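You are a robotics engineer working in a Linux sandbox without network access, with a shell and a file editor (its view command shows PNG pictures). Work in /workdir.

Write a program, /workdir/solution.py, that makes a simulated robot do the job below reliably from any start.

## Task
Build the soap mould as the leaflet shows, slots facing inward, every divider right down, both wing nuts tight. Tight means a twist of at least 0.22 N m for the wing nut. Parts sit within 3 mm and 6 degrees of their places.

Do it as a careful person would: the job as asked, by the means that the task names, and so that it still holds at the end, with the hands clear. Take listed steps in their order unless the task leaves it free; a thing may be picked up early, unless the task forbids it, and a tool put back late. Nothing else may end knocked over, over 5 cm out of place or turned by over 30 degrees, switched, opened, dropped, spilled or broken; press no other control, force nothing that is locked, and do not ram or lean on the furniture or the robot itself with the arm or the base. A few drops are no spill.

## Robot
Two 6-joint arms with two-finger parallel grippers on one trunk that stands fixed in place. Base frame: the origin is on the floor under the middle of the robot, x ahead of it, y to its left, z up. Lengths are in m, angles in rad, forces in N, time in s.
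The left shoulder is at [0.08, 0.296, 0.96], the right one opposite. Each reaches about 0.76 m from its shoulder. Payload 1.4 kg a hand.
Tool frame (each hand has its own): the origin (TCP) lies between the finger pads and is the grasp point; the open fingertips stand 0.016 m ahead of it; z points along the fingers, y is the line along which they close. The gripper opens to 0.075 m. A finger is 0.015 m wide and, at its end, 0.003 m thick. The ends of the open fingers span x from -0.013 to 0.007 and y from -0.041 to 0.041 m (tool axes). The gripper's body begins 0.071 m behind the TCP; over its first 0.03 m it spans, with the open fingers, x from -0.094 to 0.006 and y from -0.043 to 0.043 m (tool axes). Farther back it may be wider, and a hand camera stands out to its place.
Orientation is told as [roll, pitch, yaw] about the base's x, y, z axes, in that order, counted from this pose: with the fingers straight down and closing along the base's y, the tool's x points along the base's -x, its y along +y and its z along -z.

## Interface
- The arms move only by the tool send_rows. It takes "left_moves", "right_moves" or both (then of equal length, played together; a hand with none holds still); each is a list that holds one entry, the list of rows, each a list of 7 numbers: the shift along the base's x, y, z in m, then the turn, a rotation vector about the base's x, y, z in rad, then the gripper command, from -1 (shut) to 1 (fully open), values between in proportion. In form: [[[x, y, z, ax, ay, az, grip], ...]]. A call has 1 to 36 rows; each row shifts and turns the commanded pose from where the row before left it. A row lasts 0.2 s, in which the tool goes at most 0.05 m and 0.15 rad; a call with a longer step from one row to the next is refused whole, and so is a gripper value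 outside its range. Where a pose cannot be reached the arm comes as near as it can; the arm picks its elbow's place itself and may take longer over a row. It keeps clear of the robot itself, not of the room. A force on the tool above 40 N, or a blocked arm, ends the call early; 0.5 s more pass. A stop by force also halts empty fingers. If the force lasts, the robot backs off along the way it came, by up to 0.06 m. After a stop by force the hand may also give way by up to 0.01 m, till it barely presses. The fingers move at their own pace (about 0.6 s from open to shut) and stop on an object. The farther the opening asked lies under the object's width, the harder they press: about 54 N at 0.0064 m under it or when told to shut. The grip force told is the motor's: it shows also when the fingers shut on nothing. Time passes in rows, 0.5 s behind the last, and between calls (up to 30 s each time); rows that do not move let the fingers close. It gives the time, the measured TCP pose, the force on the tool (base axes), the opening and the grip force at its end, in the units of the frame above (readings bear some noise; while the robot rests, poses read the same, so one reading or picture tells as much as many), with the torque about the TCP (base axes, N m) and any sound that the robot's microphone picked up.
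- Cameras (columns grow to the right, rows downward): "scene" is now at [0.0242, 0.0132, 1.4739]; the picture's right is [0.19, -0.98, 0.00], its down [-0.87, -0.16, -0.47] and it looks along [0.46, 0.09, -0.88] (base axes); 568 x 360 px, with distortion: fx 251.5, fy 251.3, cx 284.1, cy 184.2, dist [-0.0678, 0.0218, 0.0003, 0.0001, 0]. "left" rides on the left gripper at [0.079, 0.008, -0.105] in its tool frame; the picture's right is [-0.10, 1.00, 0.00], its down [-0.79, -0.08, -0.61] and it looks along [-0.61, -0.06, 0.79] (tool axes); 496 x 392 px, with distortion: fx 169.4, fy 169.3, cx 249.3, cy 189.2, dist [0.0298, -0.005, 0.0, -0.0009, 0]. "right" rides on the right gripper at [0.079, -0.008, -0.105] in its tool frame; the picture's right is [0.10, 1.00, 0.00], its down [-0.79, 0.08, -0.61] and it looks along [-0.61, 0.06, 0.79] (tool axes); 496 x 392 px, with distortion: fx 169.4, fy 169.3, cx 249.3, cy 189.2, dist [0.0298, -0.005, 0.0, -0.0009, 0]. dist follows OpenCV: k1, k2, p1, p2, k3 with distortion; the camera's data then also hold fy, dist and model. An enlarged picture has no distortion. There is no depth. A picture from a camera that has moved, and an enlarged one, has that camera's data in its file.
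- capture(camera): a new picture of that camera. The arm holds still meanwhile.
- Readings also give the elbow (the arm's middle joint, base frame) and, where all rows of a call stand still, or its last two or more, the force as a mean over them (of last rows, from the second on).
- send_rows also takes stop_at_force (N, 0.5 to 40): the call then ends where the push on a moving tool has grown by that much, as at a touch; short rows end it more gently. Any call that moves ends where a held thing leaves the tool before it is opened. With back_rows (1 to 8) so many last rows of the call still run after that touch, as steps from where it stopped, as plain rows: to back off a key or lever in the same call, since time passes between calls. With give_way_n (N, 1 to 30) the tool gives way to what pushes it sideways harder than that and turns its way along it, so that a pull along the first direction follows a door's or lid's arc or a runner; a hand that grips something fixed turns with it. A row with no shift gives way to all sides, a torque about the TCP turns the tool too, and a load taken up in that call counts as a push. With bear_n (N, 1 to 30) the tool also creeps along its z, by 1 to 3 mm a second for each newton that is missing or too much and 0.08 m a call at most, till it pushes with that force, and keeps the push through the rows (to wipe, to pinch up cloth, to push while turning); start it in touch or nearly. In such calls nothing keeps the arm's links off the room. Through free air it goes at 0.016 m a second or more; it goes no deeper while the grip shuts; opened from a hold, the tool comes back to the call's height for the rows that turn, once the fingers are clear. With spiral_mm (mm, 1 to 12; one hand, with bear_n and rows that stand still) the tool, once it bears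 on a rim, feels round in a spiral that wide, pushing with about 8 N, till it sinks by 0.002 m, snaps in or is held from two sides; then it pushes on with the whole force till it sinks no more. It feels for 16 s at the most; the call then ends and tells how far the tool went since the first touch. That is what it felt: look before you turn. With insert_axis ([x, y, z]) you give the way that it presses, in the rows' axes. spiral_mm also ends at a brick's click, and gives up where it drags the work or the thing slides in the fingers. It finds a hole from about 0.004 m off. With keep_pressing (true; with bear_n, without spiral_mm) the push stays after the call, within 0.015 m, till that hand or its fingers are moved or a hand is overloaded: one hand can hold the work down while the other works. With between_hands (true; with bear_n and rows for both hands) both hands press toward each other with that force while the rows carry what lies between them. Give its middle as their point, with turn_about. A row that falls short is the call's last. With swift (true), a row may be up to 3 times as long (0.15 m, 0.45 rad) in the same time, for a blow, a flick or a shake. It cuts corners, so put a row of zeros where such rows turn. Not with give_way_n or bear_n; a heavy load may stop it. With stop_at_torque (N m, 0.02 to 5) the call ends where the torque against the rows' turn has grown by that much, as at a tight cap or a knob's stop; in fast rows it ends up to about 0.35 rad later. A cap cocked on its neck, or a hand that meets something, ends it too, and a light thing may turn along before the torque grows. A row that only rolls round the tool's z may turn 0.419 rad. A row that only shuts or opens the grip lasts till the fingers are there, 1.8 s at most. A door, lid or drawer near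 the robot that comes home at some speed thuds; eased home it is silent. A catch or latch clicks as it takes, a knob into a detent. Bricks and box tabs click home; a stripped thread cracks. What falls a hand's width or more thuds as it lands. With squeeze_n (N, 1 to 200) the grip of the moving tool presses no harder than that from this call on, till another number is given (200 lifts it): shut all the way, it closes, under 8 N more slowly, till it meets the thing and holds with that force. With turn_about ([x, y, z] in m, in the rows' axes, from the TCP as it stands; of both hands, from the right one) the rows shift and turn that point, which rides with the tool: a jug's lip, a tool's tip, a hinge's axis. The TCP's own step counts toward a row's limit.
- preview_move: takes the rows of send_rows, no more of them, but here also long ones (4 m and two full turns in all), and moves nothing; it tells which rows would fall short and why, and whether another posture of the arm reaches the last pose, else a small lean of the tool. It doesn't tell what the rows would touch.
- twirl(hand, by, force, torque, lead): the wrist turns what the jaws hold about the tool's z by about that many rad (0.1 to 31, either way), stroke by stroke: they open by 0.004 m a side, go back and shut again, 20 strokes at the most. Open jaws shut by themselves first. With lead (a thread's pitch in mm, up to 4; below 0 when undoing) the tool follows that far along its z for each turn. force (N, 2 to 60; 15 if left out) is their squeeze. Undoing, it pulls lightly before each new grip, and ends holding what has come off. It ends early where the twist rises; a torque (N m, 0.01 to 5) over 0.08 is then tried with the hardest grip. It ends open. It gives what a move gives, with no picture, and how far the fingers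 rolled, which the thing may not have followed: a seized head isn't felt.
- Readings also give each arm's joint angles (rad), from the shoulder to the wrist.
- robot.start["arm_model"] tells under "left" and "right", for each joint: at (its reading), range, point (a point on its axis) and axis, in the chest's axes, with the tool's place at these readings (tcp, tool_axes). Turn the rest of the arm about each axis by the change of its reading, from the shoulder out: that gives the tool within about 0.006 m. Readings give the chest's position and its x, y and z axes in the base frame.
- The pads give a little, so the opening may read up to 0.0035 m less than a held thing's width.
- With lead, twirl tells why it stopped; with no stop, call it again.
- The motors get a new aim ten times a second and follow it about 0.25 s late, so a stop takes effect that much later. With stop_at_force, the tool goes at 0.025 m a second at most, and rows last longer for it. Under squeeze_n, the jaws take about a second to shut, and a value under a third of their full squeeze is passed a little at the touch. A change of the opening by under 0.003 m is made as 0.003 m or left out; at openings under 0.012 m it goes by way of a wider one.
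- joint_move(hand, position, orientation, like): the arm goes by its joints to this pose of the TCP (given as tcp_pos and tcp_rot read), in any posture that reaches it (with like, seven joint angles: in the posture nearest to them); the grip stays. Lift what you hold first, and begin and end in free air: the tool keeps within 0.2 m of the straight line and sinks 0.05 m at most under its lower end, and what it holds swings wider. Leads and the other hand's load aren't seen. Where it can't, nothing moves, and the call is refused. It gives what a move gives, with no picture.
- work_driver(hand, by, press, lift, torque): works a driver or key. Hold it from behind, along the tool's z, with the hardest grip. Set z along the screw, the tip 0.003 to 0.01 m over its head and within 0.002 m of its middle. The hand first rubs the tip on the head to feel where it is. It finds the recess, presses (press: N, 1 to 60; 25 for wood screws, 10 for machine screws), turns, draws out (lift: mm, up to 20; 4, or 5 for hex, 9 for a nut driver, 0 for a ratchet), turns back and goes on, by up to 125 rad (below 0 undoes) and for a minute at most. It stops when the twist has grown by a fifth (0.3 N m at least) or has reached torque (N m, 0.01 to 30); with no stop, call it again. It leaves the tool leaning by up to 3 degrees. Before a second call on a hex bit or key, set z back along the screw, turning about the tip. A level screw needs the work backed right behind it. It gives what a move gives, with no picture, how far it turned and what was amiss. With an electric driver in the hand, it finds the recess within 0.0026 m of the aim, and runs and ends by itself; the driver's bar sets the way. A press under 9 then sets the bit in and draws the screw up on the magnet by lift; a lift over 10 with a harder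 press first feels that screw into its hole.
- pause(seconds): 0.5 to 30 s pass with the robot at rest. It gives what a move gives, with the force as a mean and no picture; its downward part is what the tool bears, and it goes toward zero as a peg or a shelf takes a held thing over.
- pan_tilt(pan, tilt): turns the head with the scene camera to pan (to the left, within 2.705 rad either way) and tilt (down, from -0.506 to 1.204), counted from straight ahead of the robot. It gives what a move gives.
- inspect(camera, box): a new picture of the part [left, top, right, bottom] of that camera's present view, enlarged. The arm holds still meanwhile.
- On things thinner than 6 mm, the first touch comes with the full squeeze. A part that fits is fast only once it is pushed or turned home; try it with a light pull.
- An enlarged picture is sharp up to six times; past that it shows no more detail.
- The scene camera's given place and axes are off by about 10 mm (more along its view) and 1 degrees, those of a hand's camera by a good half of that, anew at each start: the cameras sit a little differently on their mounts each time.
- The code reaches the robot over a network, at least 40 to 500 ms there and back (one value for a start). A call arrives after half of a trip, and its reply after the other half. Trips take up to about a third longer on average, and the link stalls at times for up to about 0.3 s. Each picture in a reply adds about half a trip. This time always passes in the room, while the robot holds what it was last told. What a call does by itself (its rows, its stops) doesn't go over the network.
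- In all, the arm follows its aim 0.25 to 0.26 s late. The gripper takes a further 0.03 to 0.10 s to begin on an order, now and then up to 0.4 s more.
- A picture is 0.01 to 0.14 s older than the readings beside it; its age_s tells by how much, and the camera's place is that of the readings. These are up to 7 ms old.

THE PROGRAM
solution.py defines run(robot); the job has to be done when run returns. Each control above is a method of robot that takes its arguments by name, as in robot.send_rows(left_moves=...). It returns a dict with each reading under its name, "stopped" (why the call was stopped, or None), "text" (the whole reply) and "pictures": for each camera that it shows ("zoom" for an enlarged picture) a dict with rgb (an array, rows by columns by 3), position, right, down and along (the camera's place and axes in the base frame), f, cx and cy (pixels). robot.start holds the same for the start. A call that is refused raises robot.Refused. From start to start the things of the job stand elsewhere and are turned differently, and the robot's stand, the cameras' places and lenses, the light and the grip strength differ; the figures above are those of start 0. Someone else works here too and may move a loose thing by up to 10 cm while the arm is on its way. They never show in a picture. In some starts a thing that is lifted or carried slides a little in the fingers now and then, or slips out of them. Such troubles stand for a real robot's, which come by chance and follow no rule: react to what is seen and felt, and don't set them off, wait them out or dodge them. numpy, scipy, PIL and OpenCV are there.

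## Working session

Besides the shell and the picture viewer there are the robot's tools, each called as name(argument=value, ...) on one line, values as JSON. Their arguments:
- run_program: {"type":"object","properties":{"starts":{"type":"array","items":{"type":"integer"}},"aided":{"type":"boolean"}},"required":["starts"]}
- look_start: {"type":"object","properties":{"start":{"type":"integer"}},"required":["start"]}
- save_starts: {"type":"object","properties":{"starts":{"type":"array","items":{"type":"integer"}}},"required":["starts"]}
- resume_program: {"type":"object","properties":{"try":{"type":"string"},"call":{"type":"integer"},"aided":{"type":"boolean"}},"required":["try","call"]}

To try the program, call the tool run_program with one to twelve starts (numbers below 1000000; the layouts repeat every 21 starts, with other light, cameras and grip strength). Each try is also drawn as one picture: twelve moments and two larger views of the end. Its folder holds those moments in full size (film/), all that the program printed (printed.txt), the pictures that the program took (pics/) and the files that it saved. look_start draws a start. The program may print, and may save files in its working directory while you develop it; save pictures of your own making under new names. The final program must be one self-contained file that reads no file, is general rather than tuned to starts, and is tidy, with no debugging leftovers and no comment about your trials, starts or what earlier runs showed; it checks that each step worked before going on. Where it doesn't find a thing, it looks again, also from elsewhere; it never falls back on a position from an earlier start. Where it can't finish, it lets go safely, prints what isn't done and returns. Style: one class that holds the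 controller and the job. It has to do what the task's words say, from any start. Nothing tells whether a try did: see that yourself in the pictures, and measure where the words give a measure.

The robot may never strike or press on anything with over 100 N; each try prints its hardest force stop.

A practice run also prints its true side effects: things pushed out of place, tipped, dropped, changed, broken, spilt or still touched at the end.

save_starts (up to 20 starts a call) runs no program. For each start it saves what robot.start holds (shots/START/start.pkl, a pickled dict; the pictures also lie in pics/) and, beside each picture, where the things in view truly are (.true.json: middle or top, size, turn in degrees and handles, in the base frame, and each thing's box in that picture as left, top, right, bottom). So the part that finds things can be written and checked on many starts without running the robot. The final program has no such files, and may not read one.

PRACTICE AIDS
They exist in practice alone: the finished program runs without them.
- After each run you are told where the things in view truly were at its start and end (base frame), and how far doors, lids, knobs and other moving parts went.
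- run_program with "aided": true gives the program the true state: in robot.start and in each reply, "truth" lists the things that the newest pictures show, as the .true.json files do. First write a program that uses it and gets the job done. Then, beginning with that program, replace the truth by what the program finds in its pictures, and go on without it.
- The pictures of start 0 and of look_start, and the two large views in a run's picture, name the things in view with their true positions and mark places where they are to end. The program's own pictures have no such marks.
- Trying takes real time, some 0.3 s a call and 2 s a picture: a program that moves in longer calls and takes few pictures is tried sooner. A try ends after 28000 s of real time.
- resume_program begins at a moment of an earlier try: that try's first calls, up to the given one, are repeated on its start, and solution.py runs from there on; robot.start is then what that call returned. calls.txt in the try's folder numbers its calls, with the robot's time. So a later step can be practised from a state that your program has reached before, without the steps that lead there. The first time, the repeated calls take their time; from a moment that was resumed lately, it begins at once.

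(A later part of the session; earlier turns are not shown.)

View /workdir/runs/048_start30/film.png

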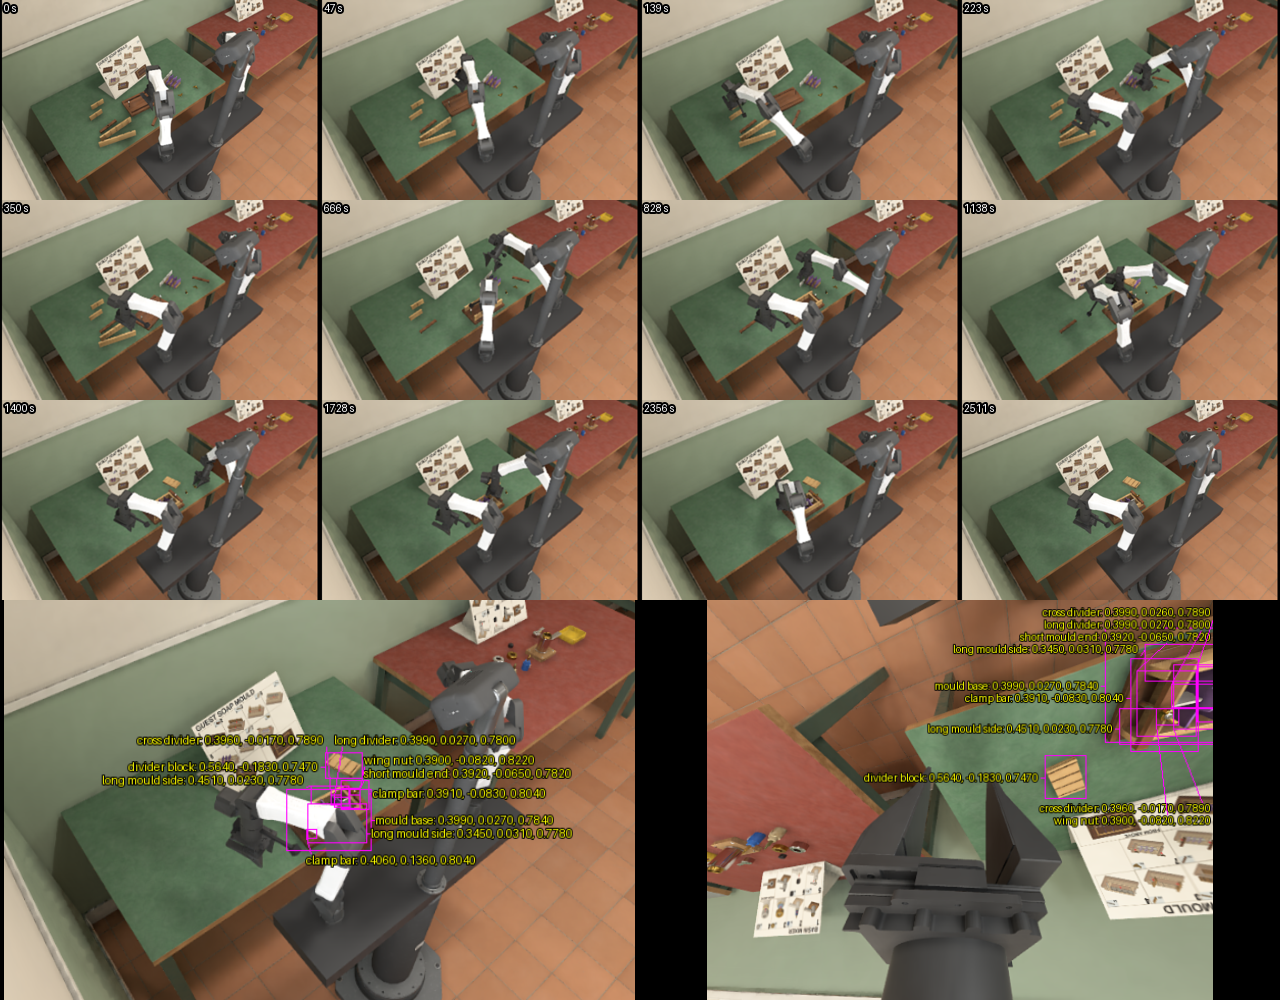

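```bash
cd /workdir && cat src/a_geom.py src/b_arm.py src/c_vision.py
```

```text
"""Builds the guest soap mould with two arms, guided by the hand cameras."""
from contextlib import suppress
from functools import lru_cache
from itertools import product
from types import SimpleNamespace as Record

import cv2
import numpy as np
from numpy.linalg import inv, norm
from scipy.optimize import least_squares
from scipy.spatial import ConvexHull
from scipy.spatial.distance import cdist
from scipy.spatial.transform import Rotation
from scipy.stats import siegelslopes

MM = 1e-3
DEG = np.pi / 180
TABLE, TABLE_WIDTH = 0.74, 1.28
TABLE_GREEN = np.array([98.0, 115.0, 90.0])
UP = np.array([0.0, 0.0, 1.0])
FINGERS_DOWN = np.diag([-1.0, 1.0, -1.0])
GREEN, GREY, WHITE, LIGHT, DARK, GOLD, PURPLE, PALE = (1 << bit for bit in range(8))
COLOURS = (GREEN, GREY, WHITE, LIGHT, DARK, GOLD, PURPLE)
ALSO_LOOKS = {GOLD: LIGHT | WHITE, WHITE: PALE, LIGHT: PALE}
Setback = RuntimeError


# ------------------------------------------------------------------ poses

def turn(vector):
    """Rotation matrix of a rotation vector, or of each of many."""
    vector = np.asarray(vector, float)
    return cv2.Rodrigues(vector)[0] if vector.ndim == 1 else Rotation.from_rotvec(vector).as_matrix()


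def turn_of(matrix):
    """Rotation vector of a rotation matrix or a pose."""
    return Rotation.from_matrix(matrix[..., :3, :3]).as_rotvec()


def unit(v):
    return v / np.maximum(norm(v, axis=-1, keepdims=True), 1e-12)


def pose(place=(0, 0, 0), axes=np.eye(3)):
    result = np.zeros(np.broadcast_shapes(np.shape(place)[:-1], axes.shape[:-2]) + (4, 4))
    result[..., :3, :3], result[..., :3, 3], result[..., 3, 3] = axes, place, 1
    return result


def level(x, y, z, yaw=0.0):
    """Upright pose."""
    return pose((x, y, z), turn(UP * yaw))


def yaw_of(frame):
    return np.arctan2(frame[1, 0], frame[0, 0])


def wrap(angle, period=2 * np.pi):
    return (angle + period / 2) % period - period / 2


def apply(frame, points):
    return np.asarray(points) @ frame[:3, :3].T + frame[:3, 3]


def moved(frame, shift=(0, 0, 0), spin=(0, 0, 0)):
    """The pose shifted, and turned about its own origin, in the outer axes."""
    return pose(frame[:3, 3] + shift, turn(spin) @ frame[:3, :3])


def raised(frames, height):
    return pose(UP * height) @ frames


def about(point, spin, shift=(0, 0, 0)):
    """The motion that turns about a point and then shifts."""
    return pose(np.add(point, shift), turn(spin)) @ pose(np.negative(point))


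def gap(start, end):
    """Shift and turn that lead from one pose to another, in the outer axes."""
    spin = turn_of(end[..., :3, :3] @ start[..., :3, :3].swapaxes(-1, -2))
    return np.concatenate([end[..., :3, 3] - start[..., :3, 3], spin], -1)


def distance(start, end):
    """How far two poses of a hand are apart; a turn counts as its arc at the wrist."""
    step = gap(start, end)
    return max(norm(step[:3]), 0.15 * norm(step[3:]))


# ------------------------------------------------------------------ shapes

def box(x0, x1, y0, y1, z0, z1):
    return np.array([[x, y, z] for x in (x0, x1) for y in (y0, y1) for z in (z0, z1)], float)


def upright_plate(outline, half):
    return np.array([[x, y, z] for x, z in outline for y in (-half, half)], float)


def rod(x, radius, z0, z1, sides=16):
    angles = np.arange(sides) * 2 * np.pi / sides
    radius *= (1 + 1 / np.cos(np.pi / sides)) / 2
    return np.array([[x + radius * np.cos(a), radius * np.sin(a), z] for a in angles for z in (z0, z1)])


def hull_planes(corners):
    planes = ConvexHull(corners).equations
    return planes[np.sort(np.unique(planes.round(6) + 0.0, axis=0, return_index=True)[1])]


def depth_in(planes, points):
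    """How deep each point lies in a union of convex solids; negative outside."""
    heights = points @ planes[..., :3].reshape(-1, 3).T + planes[..., 3].ravel()
    return -heights.reshape(len(points), *planes.shape[:2]).max(2).min(1)


def make_shape(name, colour, solids, rings=(), metal=(), step=3.0):
    """A union of convex solids (corners in mm) with points sampled along its edges.

    rings are rims of holes as (z, radius, side); metal names the solids of no set colour.
    """
    faces = [hull_planes(corners) for corners in solids]
    most = max(map(len, faces))
    planes = np.array([np.vstack([f] + [f[:1]] * (most - len(f))) for f in faces])
    rows = []
    for index, (corners, face) in enumerate(zip(solids, faces)):
        touches = np.abs(corners @ face[:, :3].T + face[:, 3]) < 1e-3
        for a, b in zip(*np.tril_indices(len(face), -1)):
            ends = np.flatnonzero(touches[:, a] & touches[:, b])
            if len(ends) > 1:
                first, run = corners[ends[0]], corners[ends[-1]] - corners[ends[0]]
                count = max(1, round(norm(run) / step))
                rows += [np.r_[first + t * run, unit(run), face[a, :3], face[b, :3], index, ends[0], ends[-1], t]
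                         for t in (np.arange(count) + 0.5) / count]
    rows = np.array(rows)
    at, along, one, two, source = np.split(rows, [3, 6, 9, 12], 1)
    corner = (one * two).sum(1)
    filled = [depth_in(planes, at + 0.05 * way) > 0 for way in (one + two, one - two, two - one)]
    filled[1:] = [np.where(np.abs(corner) > 0.05, filled[0], f) for f in filled[1:]]
    convex = ~(filled[0] | filled[1] | filled[2])
    keep = convex | (filled[0] & (filled[1] != filled[2]))
    out = unit(np.where(convex[:, None], one + two, np.where(filled[1][:, None], two - one, one - two)))
    table = np.c_[at * MM, along, one, two, out, convex, corner > 0.8, np.isin(source[:, 0], metal)][keep]
    for z, radius, side in rings:
        for a in np.arange(16) * np.pi / 8:
            spoke = np.array([np.cos(a), np.sin(a), 0])
            row = np.r_[(radius * spoke + z * UP) * MM, np.cross(UP, spoke), np.tile(side * UP, 3), 0, 0, 0]
            table = np.vstack([table, row])
    planes[..., 3] *= MM
    corners = np.vstack(solids) * MM
    return Record(name=name, colour=colour, planes=planes, solids=[s * MM for s in solids], source=source[keep],
                  corners=corners, low=corners.min(0), high=corners.max(0), middle=(corners.min(0) + corners.max(0)) / 2,
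                  at=table[:, 0:3], along=table[:, 3:6], one=table[:, 6:9], two=table[:, 9:12], out=table[:, 12:15],
                  convex=table[:, 15] > 0, round=table[:, 16] > 0, metal=table[:, 17] > 0)


def crossed(shape, points, eye):
    """Which of the lines from the points to the eye pass through the shape (all in its frame)."""
    result = np.zeros(len(points), bool)
    run = eye - points
    run[np.abs(run) < 1e-12] = 1e-12
    a, b = (shape.low - points) / run, (shape.high - points) / run
    near = np.flatnonzero(np.minimum(a, b).max(1).clip(0) < np.maximum(a, b).min(1).clip(None, 1))
    if len(near):
        normals = shape.planes[..., :3].reshape(-1, 3).T
        size = (len(near), *shape.planes.shape[:2])
        height = (points[near] @ normals).reshape(size) + shape.planes[..., 3]
        slope = (run[near] @ normals).reshape(size)
        slope[np.abs(slope) < 1e-12] = 1e-12
        cut = -height / slope
        enter, leave = np.where(slope < 0, cut, 0).max(2), np.where(slope > 0, cut, 1).min(2)
        result[near] = (enter.clip(0) < leave.clip(None, 1)).any(1)
    return result


def clearance(one, one_pose, two, two_pose, beyond=0.03):
    """About how far two shapes are apart, up to a bound; negative where they overlap."""
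    result = beyond
    apart = norm(apply(one_pose, one.middle) - apply(two_pose, two.middle))
    if apart > beyond + norm(one.high - one.middle) + norm(two.high - two.middle):
        return result
    for solid, frame, other, place in ((one, one_pose, two, two_pose), (two, two_pose, one, one_pose)):
        points = apply(inv(frame) @ place, other.at)
        points = points[((points > solid.low - result) & (points < solid.high + result)).all(1)]
        if len(points):
            result = min(result, -depth_in(solid.planes, points).max())
    return result


# ------------------------------------------------------------------ arms

JOINT_AXES = np.eye(3)[[2, 1, 1, 1, 2, 0]]
STRAIGHT = np.array([0, 0, np.pi / 2, 0, np.pi / 2, 0])
REAL_JOINTS = [0, 1, 3, 4, 5, 6]
HAND_LINE = np.array([(-0.044, 0, -0.06, 1), (0, 0, 0, 1), (0.08, 0, -0.105, 1)])
TRUNK_ROOM = np.array([0.082, 0.025, 0.06])
ELBOW_ROOM = 0.165
INWARD = 64 * DEG


def make_chain(model, chest):
    """An arm's links in the posture with a level forearm, from which all joint angles are counted here."""
    now, ranges, points, axes = (np.array(model[key], float)[REAL_JOINTS] for key in ("at", "range", "point", "axis"))
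    points, axes, carry = points + chest, unit(axes), np.eye(4)
    for k in range(6):
        points[k], axes[k] = apply(carry, points[k]), carry[:3, :3] @ axes[k]
        carry = pose(points[k], turn(axes[k] * (STRAIGHT[k] - now[k]))) @ pose(-points[k]) @ carry
    sign = np.sign((axes * JOINT_AXES).sum(1))
    points[:, 1], points[4:, 0], points[4:, 2] = points[0, 1], points[4, 0], points[3, 2]
    tcp = apply(carry, np.array(model["tcp"]) + chest)
    tool = pose((tcp[0], points[0, 1], tcp[2]), (carry[:3, :3] @ np.array(model["tool_axes"]).T).round())
    limits = np.sort((ranges - STRAIGHT[:, None]) * sign[:, None], 1)
    limits[0] = limits[0].clip(*np.sort(np.sign(points[0, 1]) * np.array([-INWARD, np.pi])))
    return Record(points=points, tool=tool, limits=limits)


def forward(chain, angles):
    """The tool's pose for one or many postures."""
    result = chain.tool
    for k in range(5, -1, -1):
        spin = turn(np.multiply.outer(angles[..., k], JOINT_AXES[k]))
        result = pose(chain.points[k] - spin @ chain.points[k], spin) @ result
    return result


def inverse(chain, tools):
    """Joint angles for one or many tool poses, and how far they stay from the arm's limits and the trunk (rad)."""
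    root, shoulder, elbow, wrist, centre = chain.points[:5]
    axes = tools[..., :3, :3] @ chain.tool[:3, :3].T
    reach = tools[..., :3, 3] - axes @ (chain.tool[:3, 3] - centre)
    x, y = reach[..., 0] - root[0], reach[..., 1] - root[1]
    swing = np.arctan2(y, x)
    cos, sin = np.cos(swing)[..., None], np.sin(swing)[..., None]
    ahead, aside = cos * axes[..., 0, :] + sin * axes[..., 1, :], cos * axes[..., 1, :] - sin * axes[..., 0, :]
    pitch = np.arctan2(-axes[..., 2, 0], ahead[..., 0])
    pitch = np.where(pitch < -np.pi / 2, pitch + 2 * np.pi, pitch)
    bend, roll = np.arcsin(aside[..., 0].clip(-1, 1)), np.arctan2(-aside[..., 2], aside[..., 1])
    upper, lower = (complex(*link[[0, 2]]) for link in (elbow - shoulder, wrist - elbow))
    span = (np.hypot(x, y) + root[0] - shoulder[0] + 1j * (reach[..., 2] - shoulder[2])
            - (centre[0] - wrist[0]) * np.exp(-1j * pitch))
    fold = (np.abs(span) ** 2 - abs(upper) ** 2 - abs(lower) ** 2) / (2 * abs(upper) * abs(lower))
    third = np.arccos(fold.clip(-1, 1)) + np.angle(lower / upper)
    second = np.angle((upper + lower * np.exp(-1j * third)) / span)
    angles = np.stack([swing, second, third, pitch - second - third, bend, roll], -1)
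    room = np.minimum(angles - chain.limits[:, 0], chain.limits[:, 1] - angles).min(-1)
    x, y, z = np.moveaxis(tools[..., :3, :] @ HAND_LINE.T, -2, 0)
    shelf = norm(np.clip([x - 0.15, np.abs(y) - 0.43, z - 0.87], 0, None), axis=0)
    foot = norm([x - root[0], np.abs(y) - abs(root[1]), (z - shoulder[2]).clip(0)], axis=0) - 0.05
    return angles, np.min([room, 3 * (0.99 - np.abs(fold)), 20 * (np.minimum(shelf, foot) - TRUNK_ROOM).min(-1)], 0)


def skeleton(chain, angles):
    """Points along an arm's middle line: 12 from the elbow to the wrist, then on to the fingers and the camera."""
    joints = [apply(forward(chain, angles * (np.arange(6) < k)) @ inv(chain.tool), chain.points[k]) for k in (2, 3, 4)]
    ends = np.vstack([joints, HAND_LINE @ forward(chain, angles)[:3].T])
    return np.linspace(ends[:-1], ends[1:], 6, axis=1).reshape(-1, 3)


def elbow_room(one, two):
    """By how much two skeletons are farther apart than the robot wants them; only their hands may meet."""
    distances = cdist(one, two)
    return min(distances[:12].min(), distances[:, :12].min()) - ELBOW_ROOM


def spaced(chain, postures, shift, spin):
    """Postures along a path through the given ones, at most a shift and a spin apart, closer at its ends."""
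    fine = np.vstack([postures[:1]] + [np.linspace(a, b, 2 + int(np.abs(b - a).max() / 0.03))[1:]
                                       for a, b in zip(postures, postures[1:])])
    tools = forward(chain, fine)
    steps = gap(tools[:-1], tools[1:])
    clock = np.r_[0, np.maximum(norm(steps[:, :3], axis=1) / shift, norm(steps[:, 3:], axis=1) / spin).cumsum()]
    pace = np.ones(int(np.ceil(clock[-1])) + 1)
    pace[[0, -1]] = 0.5
    ticks = pace.cumsum() * clock[-1] / pace.sum()
    return np.array([np.interp(ticks, clock, column) for column in fine.T]).T


# ------------------------------------------------------------------ pictures

def table_colour(image, guess):
    """The colour of the green table top in a picture; a little of it tells only its brightness."""
    r, g, b = np.moveaxis(image / guess, 2, 0)
    table = (r < 1.11 * g) & (b < 1.13 * g) & (g > 0.35)
    if table.mean() > 0.25:
        return np.median(image[table], 0)
    return guess * np.median(g[table]) if table.mean() > 0.05 else guess


def classify(image, table):
    """Flags for each pixel the colours it may have. The table's colour sets the white balance."""
    r, g, b = np.moveaxis((cv2.GaussianBlur(image, (0, 0), 0.6) + 2) / (table + 2) * (0.78, 1, 0.795), 2, 0)
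    bright = np.maximum(np.maximum(r, g), b)
    rich = 1 - np.minimum(np.minimum(r, g), b) / bright
    hue = np.arctan2(g - b, r - g) / DEG
    glaring = (image[..., :2].min(2) > 228) & (image[..., 2] < 232)
    green = (hue > 112) & (rich > 0.14) & ~glaring
    grey = (rich < 0.27) & (bright < 0.7) & ~(green & (hue > 122))
    flags = {GREEN: green,
             GREY: cv2.morphologyEx(grey.astype(np.uint8), cv2.MORPH_OPEN, np.ones((5, 5))),
             WHITE: (rich < 0.17) & (bright > 0.7) & ~green | (image.min(2) > 213),
             PALE: (rich < 0.33) & (bright > 0.7) & ~green,
             LIGHT: (hue > 47) & (hue < 90) & (rich > 0.2) & (rich < 0.64) & (bright > 0.5) | glaring & (rich > 0.15),
             DARK: (hue > 10) & (hue < 49) & (rich > 0.17),
             GOLD: (hue > 47) & (hue < 105) & (rich > 0.57),
             PURPLE: (hue > -100) & (hue < -5) & (rich > 0.12)}
    return sum(mask.astype(np.uint8) * np.uint8(colour) for colour, mask in flags.items())


def make_view(picture, table):
    """An undistorted and labelled picture with its pinhole data; table is a guess at the table's colour."""
    rgb, f, centre = picture["rgb"], picture["f"], np.array([picture["cx"], picture["cy"]], float)
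    if "dist" in picture:
        lens = np.array([[f, 0, centre[0]], [0, picture["fy"], centre[1]], [0, 0, 1]])
        ideal = np.array([[f, 0, centre[0]], [0, f, centre[1]], [0, 0, 1]])
        maps = cv2.initUndistortRectifyMap(lens, np.array(picture["dist"], float), None, ideal,
                                           rgb.shape[1::-1], cv2.CV_32FC1)
        rgb = cv2.remap(rgb, *maps, cv2.INTER_LINEAR, borderMode=cv2.BORDER_REPLICATE)
    image = cv2.GaussianBlur(rgb.astype(np.float32), (0, 0), 0.7)
    axes = Rotation.from_matrix(np.array([picture[k] for k in ("right", "down", "along")]).T).as_matrix()
    table = table_colour(image, table)
    return Record(image=image, table=table, labels=classify(image, table), f=f, centre=centre,
                  size=np.array(rgb.shape[1::-1]), stated=pose(picture["position"], axes))


def project(view, points):
    return view.f * points[..., :2] / points[..., 2:].clip(1e-4) + view.centre


def read_pixels(image, pixels):
    """Interpolated values of a picture at any array of pixel places."""
    flat = pixels.astype(np.float32).reshape(len(pixels), -1, 2)
    mode = cv2.INTER_NEAREST if image.dtype == np.uint8 else cv2.INTER_LINEAR
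    values = cv2.remap(image, flat[..., 0], flat[..., 1], mode, borderMode=cv2.BORDER_REPLICATE)
    return values.reshape(pixels.shape[:-1] + image.shape[2:])


def edges_in_sight(shape, frame, scene):
    """The edge points of a shape that the camera sees, and which of them border on another colour.

    frame is the shape's pose and scene a list of (shape, pose), all in the camera's frame.
    """
    eye = inv(frame)[:3, 3]
    sight = unit(eye - shape.at)
    one, two = (shape.one * sight).sum(1), (shape.two * sight).sum(1)
    rim = (one * two < 0) & shape.convex
    seen = np.where(shape.round, rim, (np.maximum(one, two) > 0.02) | ~shape.convex)
    index = np.flatnonzero(seen & (np.abs((shape.along * sight).sum(1)) < 0.97))
    points = apply(frame, shape.at[index] + 0.15 * MM * shape.out[index])
    across = unit(np.cross(shape.along[index], sight[index]))
    across *= np.where((across * shape.out[index]).sum(1) < 0, -1, 1)[:, None]
    beyond = 3 * apply(frame, shape.at[index] + 1.0 * MM * across)
    hidden, outline = np.zeros(len(index), bool), rim[index] & ~shape.metal[index]
    for other, place in scene:
        back = inv(place)
        hidden |= crossed(other, apply(back, points), back[:3, 3])
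        if other.colour == shape.colour:
            outline[outline] = ~crossed(other, apply(back, beyond[outline]), back[:3, 3])
    return index[~hidden], across[~hidden], outline[~hidden]


def search_edges(view, shape, frame, sight, reach, inner_too):
    """Looks across each edge point, up to reach pixels each way, for steps of the right colours."""
    index, across, outline = sight
    points = apply(frame, shape.at[index])
    pixels = project(view, points)
    ok = (points[:, 2] > 0.02) & (pixels > 4).all(1) & (pixels < view.size - 5).all(1) & (outline | inner_too)
    if not ok.any():
        return None
    index, across, outline, points, pixels = index[ok], across[ok], outline[ok], points[ok], pixels[ok]
    along = unit(project(view, points + 0.1 * MM * shape.along[index] @ frame[:3, :3].T) - pixels)
    normal = along[:, ::-1] * (-1, 1)
    outward = project(view, points + 0.1 * MM * across @ frame[:3, :3].T) - pixels
    normal *= np.sign((normal * outward).sum(1))[:, None]
    steps = np.arange(-reach - 3, reach + 4)
    line = pixels[:, None] + steps[:, None] * normal[:, None]
    profile = sum(read_pixels(view.image, line + k * along[:, None]) for k in (-1.5, 0, 1.5)) / 3
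    shade = profile.mean(2, keepdims=True)
    profile += (profile - shade) * 200 / (shade + 20)
    labels = read_pixels(view.labels, line)
    slope = norm(profile[:, 2:] - profile[:, :-2], axis=2)
    before, here, after = slope[:, 1:-3], slope[:, 2:-2], slope[:, 3:-1]
    own = labels & (shape.colour | ALSO_LOOKS.get(shape.colour, 0)) > 0
    grey = (labels & GREY > 0) & ~own
    inner, outer = own[:, :-6] | own[:, 1:-5], labels[:, 6:] & shape.colour > 0
    covered = grey[:, :-6] | grey[:, 6:]
    right = np.where(outline[:, None], inner & ~outer, inner | outer) & ~covered | shape.metal[index, None]
    weight = np.where((here > before) & (here >= after) & (here > 6) & right, (here / 30).clip(0, 1), 0)
    fine = (0.5 * (before - after) / (before - 2 * here + after).clip(None, -1e-6)).clip(-0.5, 0.5)
    return Record(view=view, index=index, normal=normal, weight=weight, counts=outline & ~covered[:, reach],
                  found=steps[3:-3] + fine + (pixels * normal).sum(1)[:, None])


def narrowing(pixels):
    """Search reaches that close in from an error of so many pixels."""
    return [round(reach) for reach in min(pixels, 50) * 0.62 ** np.arange(6) if reach > 4.5] + [4, 3, 2, 2]


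def close_in(views, camera, doubt, bodies, covers, reaches, close):
    """Moves the camera and the bodies until their edges lie on those of the pictures.

    doubt is the covariance of the camera's pose. A body has a shape, a pose, and a slack for each shift and
    turn in its own axes; a held one is posed in the camera's frame, as are the covers, which only hide things.
    Only outlines are sought until the reach is down to close.
    Each body is given its match (the share of its outline found), its support (the points found) and a score.
    """
    start, rest = camera, [body.pose for body in bodies]
    prior = np.diag(np.concatenate([np.zeros(6)] + [1 / np.square(body.slack) for body in bodies]))
    prior[:6, :6] = inv(doubt)

    def frame_of(body):
        return body.pose if body.held else inv(camera) @ body.pose

    for reach in reaches:
        scene = [(body.shape, frame_of(body)) for body in bodies]
        searches = []
        for k, (shape, frame) in enumerate(scene):
            sight = edges_in_sight(shape, frame, scene + list(covers))
            searches += [(k, s) for view in views if (s := search_edges(view, shape, frame, sight, reach, reach <= close))]
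        for _ in range(3):
            drift = np.concatenate([gap(start, camera)] +
                                   [gap(np.eye(4), inv(r) @ body.pose) for r, body in zip(rest, bodies)])
            matrix, pull = prior.copy(), -prior @ drift
            tally = np.zeros((len(bodies), 5))
            for k, s in searches:
                body, frame, rows = bodies[k], frame_of(bodies[k]), np.arange(len(s.index))
                local = body.shape.at[s.index]
                points = apply(frame, local)
                scale = s.view.f / points[:, 2].clip(0.01)
                noise = np.hypot(max(0.7, reach / 2.5), 0.15 * MM * scale)
                misses = s.found - (project(s.view, points) * s.normal).sum(1)[:, None]
                weights = s.weight * np.exp(-0.5 * (misses / noise[:, None]) ** 2)
                best = weights.argmax(1)
                s.miss, s.trust = misses[rows, best], weights[rows, best]
                good = (s.weight[rows, best] > 0) & (np.abs(s.miss) < 1.5 * noise)
                tally[k] += (good & s.counts).sum(), s.counts.sum(), good.sum(), len(good), (s.trust - 0.3).sum()
                push = np.c_[s.normal, -(s.normal * points[:, :2]).sum(1) * scale / s.view.f] * scale[:, None]
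                outer, inner = push @ camera[:3, :3].T, push @ frame[:3, :3]
                s.slopes = np.c_[-outer, -np.cross(points @ camera[:3, :3].T, outer), inner, np.cross(local, inner)]
                s.slopes[:, :6] *= not body.held
                slots = np.r_[0:6, 6 + 6 * k:12 + 6 * k]
                weighted = s.slopes.T * (s.trust / (2 * noise) ** 2)
                matrix[np.ix_(slots, slots)] += weighted @ s.slopes
                pull[slots] += weighted @ s.miss
            step = np.linalg.solve(matrix, pull).reshape(-1, 6)
            camera = moved(camera, step[0, :3], step[0, 3:])
            for body, change in zip(bodies, step[1:]):
                body.pose = body.pose @ pose(change[:3], turn(change[3:]))
    for body, (found, *counts) in zip(bodies, tally):
        body.outline, body.support, body.edges, body.score = counts
        body.match = found / max(body.outline, 1)
    return Record(camera=camera, bodies=bodies, tally=tally.sum(0), searches=searches)


def fit(views, camera, doubt, bodies, covers=(), reaches=(12, 8, 6, 4, 3, 2, 2)):
    """Closes in by the outlines and, if that leaves many edges out, by all edges. The better result counts."""
    results = []
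    for close in (4, np.inf):
        results.append(close_in(views, camera, doubt, [Record(**vars(body)) for body in bodies], covers, reaches, close))
        if results[0].tally[2] > 0.85 * results[0].tally[3]:
            break
    best = max(results, key=lambda result: result.tally[4])
    for body, fitted in zip(bodies, best.bodies):
        vars(body).update(vars(fitted))
    return best


def made_out(bodies):
    """Whether some fitted bodies, taken together, are really in the pictures."""
    support, edges = np.sum([(body.support, body.edges) for body in bodies], 0)
    outlined = sum((body.match - (0.35 if body.shape.colour == GOLD else 0.55)) * body.outline for body in bodies) > 0
    return support >= 25 and (outlined or support > 0.58 * edges)


def silhouette(view, shape, frame, shrink=1):
    """Mask of the pixels that a shape covers, in the picture reduced by a factor."""
    mask = np.zeros(-(-view.size[::-1] // shrink), np.uint8)
    for corners in shape.solids:
        points = apply(frame, corners)
        if points[:, 2].min() > 0.01:
            pixels = (project(view, points) / shrink).clip(-5000, 5000)
            cv2.fillConvexPoly(mask, cv2.convexHull((8 * pixels).round().astype(np.int32)), 1, shift=3)
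    return mask
```

```bash
cd /workdir && cat src/d_parts.py src/d_plan.py
```

```text
# ------------------------------------------------------------------ the hand and the parts (sizes in mm)

BOTH = (1, -1)
HALF_TURN = level(0, 0, 0, np.pi)


@lru_cache(None)
def jaws(opening):
    """The two fingers, in the tool's frame."""
    cuts = ((16, -4.7, 2.8, 0, 2), (-1, -22.6, 5.6, 0.8, 2.8), (-15, -31, 8.8, 0.8, 2.8), (-28, -39.6, 14.6, 0.8, 2.8),
            (-46, -95, 20, 0.8, 16), (-68, -95, 24, 0.8, 20))
    solids = [np.array([[x, way * (opening / 2 + y), z] for z, far, thick, inner, thin in pair
                        for x, y in ((7, inner), (7, thick), (far, inner), (far, thin))])
              for way in BOTH for pair in zip(cuts, cuts[1:])]
    return make_shape("jaws", GREY, solids, step=2.0)


WRIST = make_shape("wrist", GREY, [box(-94, 6, -52, 52, -101, -68), rod(-44, 36, -240, -101, 8),
                          box(60, 100, -28, 28, -126, -84), box(6, 80, -14, 14, -130, -100)], step=8.0)

BASE = make_shape("base", DARK, [rod(110 * way, 3.85, 22, 88) for way in BOTH] +
                  [box(-135, 135, -75, 75, 4, 14), box(-135, 135, -46.3, 46.3, 14, 22)] +
                  [box(-135, 135, 59.7 * way, 75 * way, 14, 22) for way in BOTH] +
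                  [box(122.7 * end, 135 * end, 46.3 * way, 59.7 * way, 14, 22) for end in BOTH for way in BOTH],
                  metal=(0, 1))
SIDE = make_shape("long side", LIGHT, [box(-122, 122, -6, 2, 0, 48), box(-122, 122, 2, 6, 0, 8)] +
                  [box(a * way, b * way, 2, 6, 8, 48) for a, b in ((2.7, 41.8), (47.2, 86.3), (97.7, 122)) for way in BOTH])
END = make_shape("short end", LIGHT, [box(-50, 50, -5, 1, 0, 40)] + [box(2.7 * way, 50 * way, 1, 5, 0, 40) for way in BOTH], step=2.0)
SPINE = make_shape("long divider", WHITE, [box(-90, 90, -2, 2, 0, 17.5)] +
                   [box(a * way, b * way, -2, 2, 17.5, 36) for a, b in ((2.7, 41.8), (47.2, 90)) for way in BOTH])
CROSS = make_shape("cross divider", PURPLE, [box(-50, 50, -2, 2, 18.5, 36), upright_plate(((-16, 36), (-14, 54), (14, 54), (16, 36)), 2)] +
                   [box(2.7 * way, 50 * way, -2, 2, 0, 18.5) for way in BOTH], step=2.0)
BAR = make_shape("clamp bar", DARK, [box(-68, 68, -9, 9, 6, 16)] + [box(60 * way, 68 * way, -9, 9, 0, 6) for way in BOTH],
                 rings=[(16, 4.6, 1), (6, 4.6, -1)], step=2.0)
WING = np.array([(6.2, 2.2), (11.7, 3.7), (18.65, 12.5), (18.1, 18.3), (13.9, 19.3), (6.2, 10.6)])
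NUT = make_shape("wing nut", GOLD, [np.vstack([rod(0, 7.5, 0, 9.3), rod(0, 6.75, 10.2, 10.2)[::2]])] +
                 [upright_plate(WING * (way, 1), 1.55) for way in BOTH], rings=[(10.2, 4.3, 1), (0, 4.3, -1)], step=1.2)
BLOCK = make_shape("divider block", LIGHT, [box(-35, 35, -61, 61, 0, 6)] +
                   [box(-35, 35, max(y - 14.3, -61), min(y + 14.3, 61), 6, 14) for y in (-68, -34, 0, 34, 68)])
LEAFLET = make_shape("leaflet", WHITE, [np.array([[x, y, z] for x in (-210, 210) for y, z in ((-97, 0), (97, 0), (0, 270), (50, 270))])],
                     step=10.0)
FLOOR = make_shape("floor", DARK, [box(-1000, 0, -1500, 1500, -2, -1)], step=500.0)


def look_alikes(shape, frames, yaws, slides=(0,)):
    """Poses of a shape, each turned about its middle by some yaws and slid along its length."""
    return [about(apply(frame, shape.middle), UP * yaw, slide * frame[:3, 0]) @ frame
            for frame, yaw, slide in product(frames, yaws, slides)]


def resting(shape, quarter):
    """The pose of a shape that lies on the origin, rolled by so many quarter turns about its length."""
    frame = pose(axes=turn([quarter * np.pi / 2, 0, 0]))
    return moved(frame, (*-apply(frame, shape.middle)[:2], -apply(frame, shape.corners)[:, 2].min()))


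for kind, quarters in ((BLOCK, [0]), (SIDE, [0, 1, 3]), (END, [0, 1, 3]), (SPINE, [1, 0]), (CROSS, [1, 0]),
                       (BAR, [0, 1, 2]), (NUT, [1, 0, 1.3])):
    kind.rests = [resting(kind, quarter) for quarter in quarters]
    kind.yaws = np.radians({GOLD: [0, 180, *range(30, 180, 30), *range(210, 360, 30)], LIGHT: [0, 180]}.get(kind.colour, [0]))
    kind.slides = np.array([0] if kind in (BLOCK, NUT) else [0, -12, 12, -24, 24, -36, 36]) * MM
BASE.rests, BASE.yaws, BASE.slides = [np.eye(4)], np.zeros(1), np.zeros(1)
WALLS = (SIDE, END)
PLATES = (*WALLS, SPINE, CROSS)
LOOSE = (*PLATES, BAR, NUT)
RACK = [(SPINE, level(0, 0.051, 0.006))] + [(CROSS, level(0, y, 0.006)) for y in (0.017, -0.017, -0.051)]

FIXED = np.full(6, 1e-5)
PLAY = np.array([0.7 * MM, 0.4 * MM, 0.4 * MM, 0.7 * DEG, 0.2 * DEG, 0.2 * DEG])
IN_RACK = PLAY * (4, 1, 1, 3, 1, 1)
ON_THREAD = np.array([0.3 * MM, 0.3 * MM, 0.4 * MM, 0.3 * DEG, 0.3 * DEG, 8 * DEG])
ROCKING = np.array([0.01 * MM, 0.5 * MM, 0.01 * MM, 4 * DEG, 0.01 * DEG, 2 * DEG])
IN_HAND = np.array([1.5 * MM, 0.6 * MM, 0.3 * MM, 0.6 * DEG, 0.2 * DEG, 0.6 * DEG])
SLIPPED = np.array([4 * MM, 1 * MM, 4 * MM, 1.5 * DEG, 3 * DEG, 1.5 * DEG])
SINKING = np.array([1.5 * MM, 0.6 * MM, 4 * MM, 0.7 * DEG, 2 * DEG, 0.3 * DEG])


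def pinches(width, places, tilts, facing=np.eye(3), pad=(1, 16), spare=24, sink=0, squeeze=200):
    """Grasps across a width, with the pad's point (tool x, z) at each of the places (x, y, z, cost) on a part.

    A positive tilt leans the hand toward its camera. The jaws first open wider by spare, and are set down
    deeper by sink, so that they feel the table.
    """
    return [Record(tool=pose(np.multiply(place, MM), facing @ turn(UP * flip) @ turn([0, -tilt * DEG, 0]) @ FINGERS_DOWN)
                   @ pose((-pad[0] * MM, 0, -pad[1] * MM)),
                   width=width * MM, opening=(width + spare) * MM, cost=cost, sink=sink * MM, squeeze=squeeze)
            for *place, cost in places for flip in (0, np.pi) for tilt in tilts]


def both_ways(z, costs):
    return [(x, 0, z, cost) for offset, cost in costs.items() for x in {offset, -offset}]


TILTS = (-30, -20, -10, 0, 10, 20, 30, 38, 45)
SIDE.grasps = pinches(12, both_ways(30, {0: 0, 25: 0, 55: 0.1, 72: 0.5}), TILTS)
END.grasps = pinches(10, both_ways(25, {0: 0, 20: 0.1, 28: 0.2, 38: 0.8}), TILTS)
SPINE.grasps = pinches(4, both_ways(21, {22: 0, 65: 0.5}), TILTS, spare=20)
CROSS.grasps = pinches(4, both_ways(40, {0: 0}), TILTS, spare=20)
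BAR.grasps = pinches(18, both_ways(10, {0: 0, 22: 0.1, 45: 0.8}), TILTS)
for kind, width, height, face, offset in ((SIDE, 48, 24, 5, 55), (END, 40, 20, 4, 36), (SPINE, 36, 18, 1, 65),
                                          (CROSS, 36, 18, 1, 38), (BAR, 10, 11, 0, 42)):
    for way in BOTH:  # by its edges, where it has fallen over
        kind.grasps += pinches(width, [(end * offset, way * face, height, 0) for end in BOTH], TILTS,
                               turn([way * np.pi / 2, 0, 0]), spare=22, sink=4 * bool(face))
BAR.grasps += pinches(18, both_ways(14, {42: 0}), [-30], turn([np.pi, 0, 0]))
NUT.grasps = pinches(37, [(0, 0, 14, 0)], range(-130, 131, 5), turn(UP * np.pi / 2), pad=(1, 13), spare=16, sink=4, squeeze=20)
TURNING = pinches(15, [(0, 0, 5.5, 0)], [0], pad=(1, 13), spare=20, sink=4)
NUT.grasps += TURNING
BASE.grasps = [grasp for yaw in range(0, 180, 15)
               for grasp in pinches(8, both_ways(44, {110: 0}), TILTS[2:], turn(UP * yaw * DEG), pad=(0, 5), spare=30)]
for kind in (SIDE, END, SPINE, CROSS, BAR):
    for grasp in kind.grasps:  # the camera should see the end of the part that lies under it
        x, _, z = apply(inv(grasp.tool), kind.corners).T
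        grasp.cost += min(3, 100 * max(0, (x - 0.15 * z).max() - 0.075))

SIDE.seats = [level(0, -0.053, 0.014), level(0, 0.053, 0.014, np.pi)]
END.seats = [level(0.092 * way, 0, 0.022, way * np.pi / 2) for way in BOTH]
SPINE.seats = [level(0, 0, 0.022)]
CROSS.seats = [level(x, 0, 0.022, np.pi / 2) for x in (0.0445, 0, -0.0445)]
BAR.seats = [level(0.11 * way, 0, 0.056, np.pi / 2) for way in BOTH]
NUT.seats = [level(0.11 * way, 0, 0.072) for way in BOTH]
SIDE.drop, END.drop, SPINE.drop, CROSS.drop, BAR.drop, NUT.drop = 0.008, 0.04, 0.04, 0.04, 0.026, 0.016


# ------------------------------------------------------------------ finding things on the table

CELL = 2 * MM
CORNER = np.array([0.1, -0.7])
CELLS = (700, 420)
LAYER, LAYERS = 4 * MM, 18
STEADY = np.diag([2 * MM] * 3 + [0.3 * DEG] * 3) ** 2
ROUGH = np.diag([20 * MM] * 3 + [3.5 * DEG] * 3) ** 2


def map_to_view(view, camera, height):
    """The homography from a level map over the table, whose rows run along x and columns along y, to a view."""
    plane = inv(camera)[:3] @ [[0, CELL, CORNER[0]], [CELL, 0, CORNER[1]], [0, 0, TABLE + height], [0, 0, 1]]
    return np.array([[view.f, 0, view.centre[0]], [0, view.f, view.centre[1]], [0, 0, 1]]) @ plane


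def from_above(view, camera, image, height):
    """A picture of a view laid on a level map."""
    mapping = map_to_view(view, camera, height)
    laid = cv2.warpPerspective(image, mapping, CELLS, flags=cv2.INTER_NEAREST | cv2.WARP_INVERSE_MAP)
    depth = np.add.outer(mapping[2, 1] * np.arange(CELLS[1]), mapping[2, 0] * np.arange(CELLS[0]) + mapping[2, 2])
    return laid * (depth > 0.02)


def disc(diameter):
    size = 2 * round(diameter / CELL / 2) + 1
    return cv2.getStructuringElement(cv2.MORPH_ELLIPSE, (size, size))


def patches(mask):
    """The connected patches of a map, the largest first: their cells' places, and the rectangle round them."""
    count, labels, stats, _ = cv2.connectedComponentsWithStats(mask.astype(np.uint8))
    for index in 1 + np.argsort(-stats[1:, cv2.CC_STAT_AREA]):
        points = np.argwhere(labels == index) * CELL + CORNER
        centre, (length, width), angle = cv2.minAreaRect(points.astype(np.float32))
        yield Record(points=points, centre=centre, length=max(length, width) + CELL, width=min(length, width) + CELL,
                     yaw=angle * DEG + (np.pi / 2 if width > length else 0))


def spot_base(view, camera):
    """The base as a body posed in the camera's frame, or None."""
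    labels = from_above(view, camera, view.labels, 18 * MM)
    wood = cv2.morphologyEx((labels & DARK > 0).astype(np.uint8), cv2.MORPH_CLOSE, disc(8 * MM))
    for patch in patches(cv2.morphologyEx(wood, cv2.MORPH_OPEN, disc(0.05))):
        if 0.2 < patch.length < 0.36 and 0.09 < patch.width < 0.22:
            body = Record(shape=BASE, pose=inv(camera) @ level(*patch.centre, TABLE, patch.yaw), held=True,
                          slack=np.repeat([0.02, 0.06], 3))
            fit([view], np.eye(4), ROUGH, [body], reaches=(36, 24, 16, 10, 6, 4, 3, 2))
            if body.match > 0.8 and body.support > 300:
                return body
    return None


def cells_of(points):
    """Row and column in the map of each point."""
    return tuple(((points[..., :2] - CORNER) / CELL).round().astype(int).clip(0, np.array(CELLS[::-1]) - 1).T)


def footprint(points, margin=0.0):
    """The map's cells that lie under the hull of some points, or within a margin of it."""
    mask = np.zeros(CELLS[::-1], np.uint8)
    rows, columns = cells_of(points)
    cv2.fillConvexPoly(mask, cv2.convexHull(np.c_[columns, rows].astype(np.int32)), 1)
    return cv2.dilate(mask, disc(2 * margin)) > 0


def evidence(view, camera, known, top):
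    """The labels of a view that speak for or against something new on the table, and their weight over the map.

    What it shows of the known things is left out. Beside the table top it only tells where the floor (GREY) is seen.
    """
    masks = {colour: view.labels & colour for colour in COLOURS if colour != GREY}
    masks[GREEN] = cv2.erode(masks[GREEN], np.ones((3, 3)))
    masks[LIGHT] = cv2.morphologyEx(masks[LIGHT], cv2.MORPH_OPEN, np.ones((3, 3)))
    masks[GOLD] = cv2.dilate(masks[GOLD], np.ones((3, 3)))
    labels = sum(masks.values())
    if top is not None:
        ground = cv2.warpPerspective(top.astype(np.uint8), map_to_view(view, camera, 0), tuple(view.size))
        labels = np.where(ground, labels, labels & GREEN | (labels & DARK > 0) * np.uint8(GREY))
    for thing in known:
        hidden = cv2.dilate(silhouette(view, thing.shape, inv(camera) @ thing.pose), np.ones((5, 5)))
        labels[hidden > 0] &= ~np.uint8(thing.shape.colour | GOLD)
    away = np.indices(CELLS[::-1]).T * CELL + CORNER - camera[:2, 3]
    return labels, ((np.square(away).sum(2).T + (camera[2, 3] - TABLE) ** 2) ** -2).astype(np.float32, order="C")


def carve(shots, known=(), top=None):
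    """For each colour, how sure it is that a place over the table has it: a stack of maps, one for each LAYER.

    shots are (view, camera) pairs.
    """
    labelled = [evidence(*shot, known, top) for shot in shots]
    shares = {colour: np.zeros((LAYERS, *CELLS[::-1]), np.float16) for colour in COLOURS[2:]}
    for layer in reversed(range(LAYERS)):
        votes = {colour: np.zeros(CELLS[::-1], np.float32) for colour in COLOURS}
        for shot, (labels, weight) in zip(shots, labelled):
            laid = from_above(*shot, labels, layer * LAYER)
            for colour, count in votes.items():
                cv2.accumulate(weight, count, laid & colour)
        seen = sum(votes.values()) - votes[GREY] + 1e-6
        for colour, share in shares.items():
            against = votes[GREEN] + votes[GREY] * (colour != DARK)
            share[layer] = votes[colour] / (0.7 * votes[colour] + 0.3 * seen + 3 * against)
    return shares | {GREEN: [votes[GREEN] / seen]}


def search(shares, members, allowed, yaws):
    """The place on the table where a group of (shape, pose) fills the carved colours best, and its score."""
    probes = []
    for shape, frame in members:
        chosen = np.flatnonzero(shape.convex & ~shape.round & ~shape.metal & (shape.at[:, 2] < 0.06))
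        chosen = chosen[np.linspace(0, len(chosen) - 1, 60 // len(members) + 10).astype(int)]
        for reach, worth in ((-1.5 * MM, 1), (7 * MM, -1)):
            probes.append((shares[shape.colour], apply(frame, shape.at[chosen] + reach * shape.out[chosen]),
                           worth / len(chosen) / len(members)))

    def scores(cells, yaw):
        total = 0
        for share, points, worth in probes:
            offsets = (points @ turn(UP * yaw).T / (CELL, CELL, LAYER)).round().astype(int)
            index = offsets[:, 2].clip(0, LAYERS - 1) * share[0].size + offsets[:, 0] * CELLS[0] + offsets[:, 1]
            total += worth * share.take(np.add.outer(cells @ (CELLS[0], 1), index), mode="clip").sum(1, dtype=np.float32)
        return total

    def best(cells, angles):
        table = np.array([scores(cells, yaw) for yaw in angles])
        row, column = np.unravel_index(table.argmax(), table.shape)
        return table.max(), cells[column], angles[row]

    cells = 2 * np.argwhere(allowed[::2, ::2])
    if not len(cells):
        return 0, np.eye(4)
    _, cell, yaw = best(cells, yaws)
    score, cell, yaw = best(cell + np.argwhere(np.ones((7, 7))) - 3, yaw + np.arange(-6, 7) * DEG)
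    return score, level(*(cell * CELL + CORNER), TABLE, yaw)


def map_table(shots):
    """The poses of the table's near right corner, a little inside of it, and of the leaflet.

    The other edges cannot be told from the green walls.
    """
    shares = carve(shots)
    green = cv2.morphologyEx((shares[GREEN][0] > 0.6).astype(np.uint8), cv2.MORPH_OPEN, disc(0.02))
    points = next(patches(green)).points
    edge = points[np.unique(points[:, 1], return_index=True)[1]]
    slope, middle = siegelslopes(*edge[(edge[:, 1] > -0.45) & (edge[:, 1] < 0.3)].T)
    corner = level(middle, 0, TABLE, -slope)
    x, y, _ = apply(inv(corner), np.c_[points, np.full(len(points), TABLE)]).T
    right = np.median([y[np.abs(x - row) < CELL].min() for row in np.arange(0.03, 0.2, 0.01)])
    corner = corner @ pose((0.008, right + 0.008, 0))
    behind, bare = footprint(box(0.6, 1, -0.4, 0.4, 0, 0)), cv2.blur(shares[GREEN][0], (200, 30))
    behind &= bare < bare[behind].min() + 0.1
    behind[::4] = behind[:, ::4] = False
    return corner, search(shares, [(LEAFLET, np.eye(4))], behind, np.arange(-120, -59, 4) * DEG)[1]


def locate(shares, group, free):
    """Moves a group of parts, which keep their places to each other, to its likeliest place among the free cells.

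    Its first part is given guesses at how it lies there. Says whether there is such a place.
    """
    first, last = group[0], group[-1].shape
    layouts = [[rest @ inv(first.pose) @ part.pose for part in group] for rest in first.shape.rests]
    steps = 10 if len(group) > 1 and first.pose[2, 3] else 45  # a group that was seen before keeps its heading
    yaws = yaw_of(first.pose) + np.arange(-steps, steps) * 4 * DEG

    def guess(frames, cells):
        """Tries the places where the last member's middle may be."""
        middle = apply(frames[-1], last.middle)
        members = [(part.shape, pose(middle * (-1, -1, 0)) @ frame) for part, frame in zip(group, frames)]
        layer = 3 if last is BASE else min(round(middle[2] / LAYER), LAYERS - 1)
        score, place = search(shares, members, cells & (shares[last.colour][layer] > 0.35), yaws)
        return score + 0.1 * (frames is layouts[0]), place @ members[0][1]

    score, place = max((guess(frames, free) for frames in layouts), key=lambda entry: entry[0])
    if score < 0.18:
        return False
    near = free & footprint(apply(place, first.shape.middle)[None], 0.04)
    others = [guess(frames, near) for frames in layouts] if len(group) == 1 else [(score, place)]
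    change = place @ inv(first.pose)
    for part in group:
        part.pose = change @ part.pose
    first.guesses = [frame for value, frame in others if value > 0.12]
    DEBUG('located', first.shape.name, np.array([v for v, _ in others]), place[:3, 3] * 1e3, round(yaw_of(place) / DEG))
    return True
```

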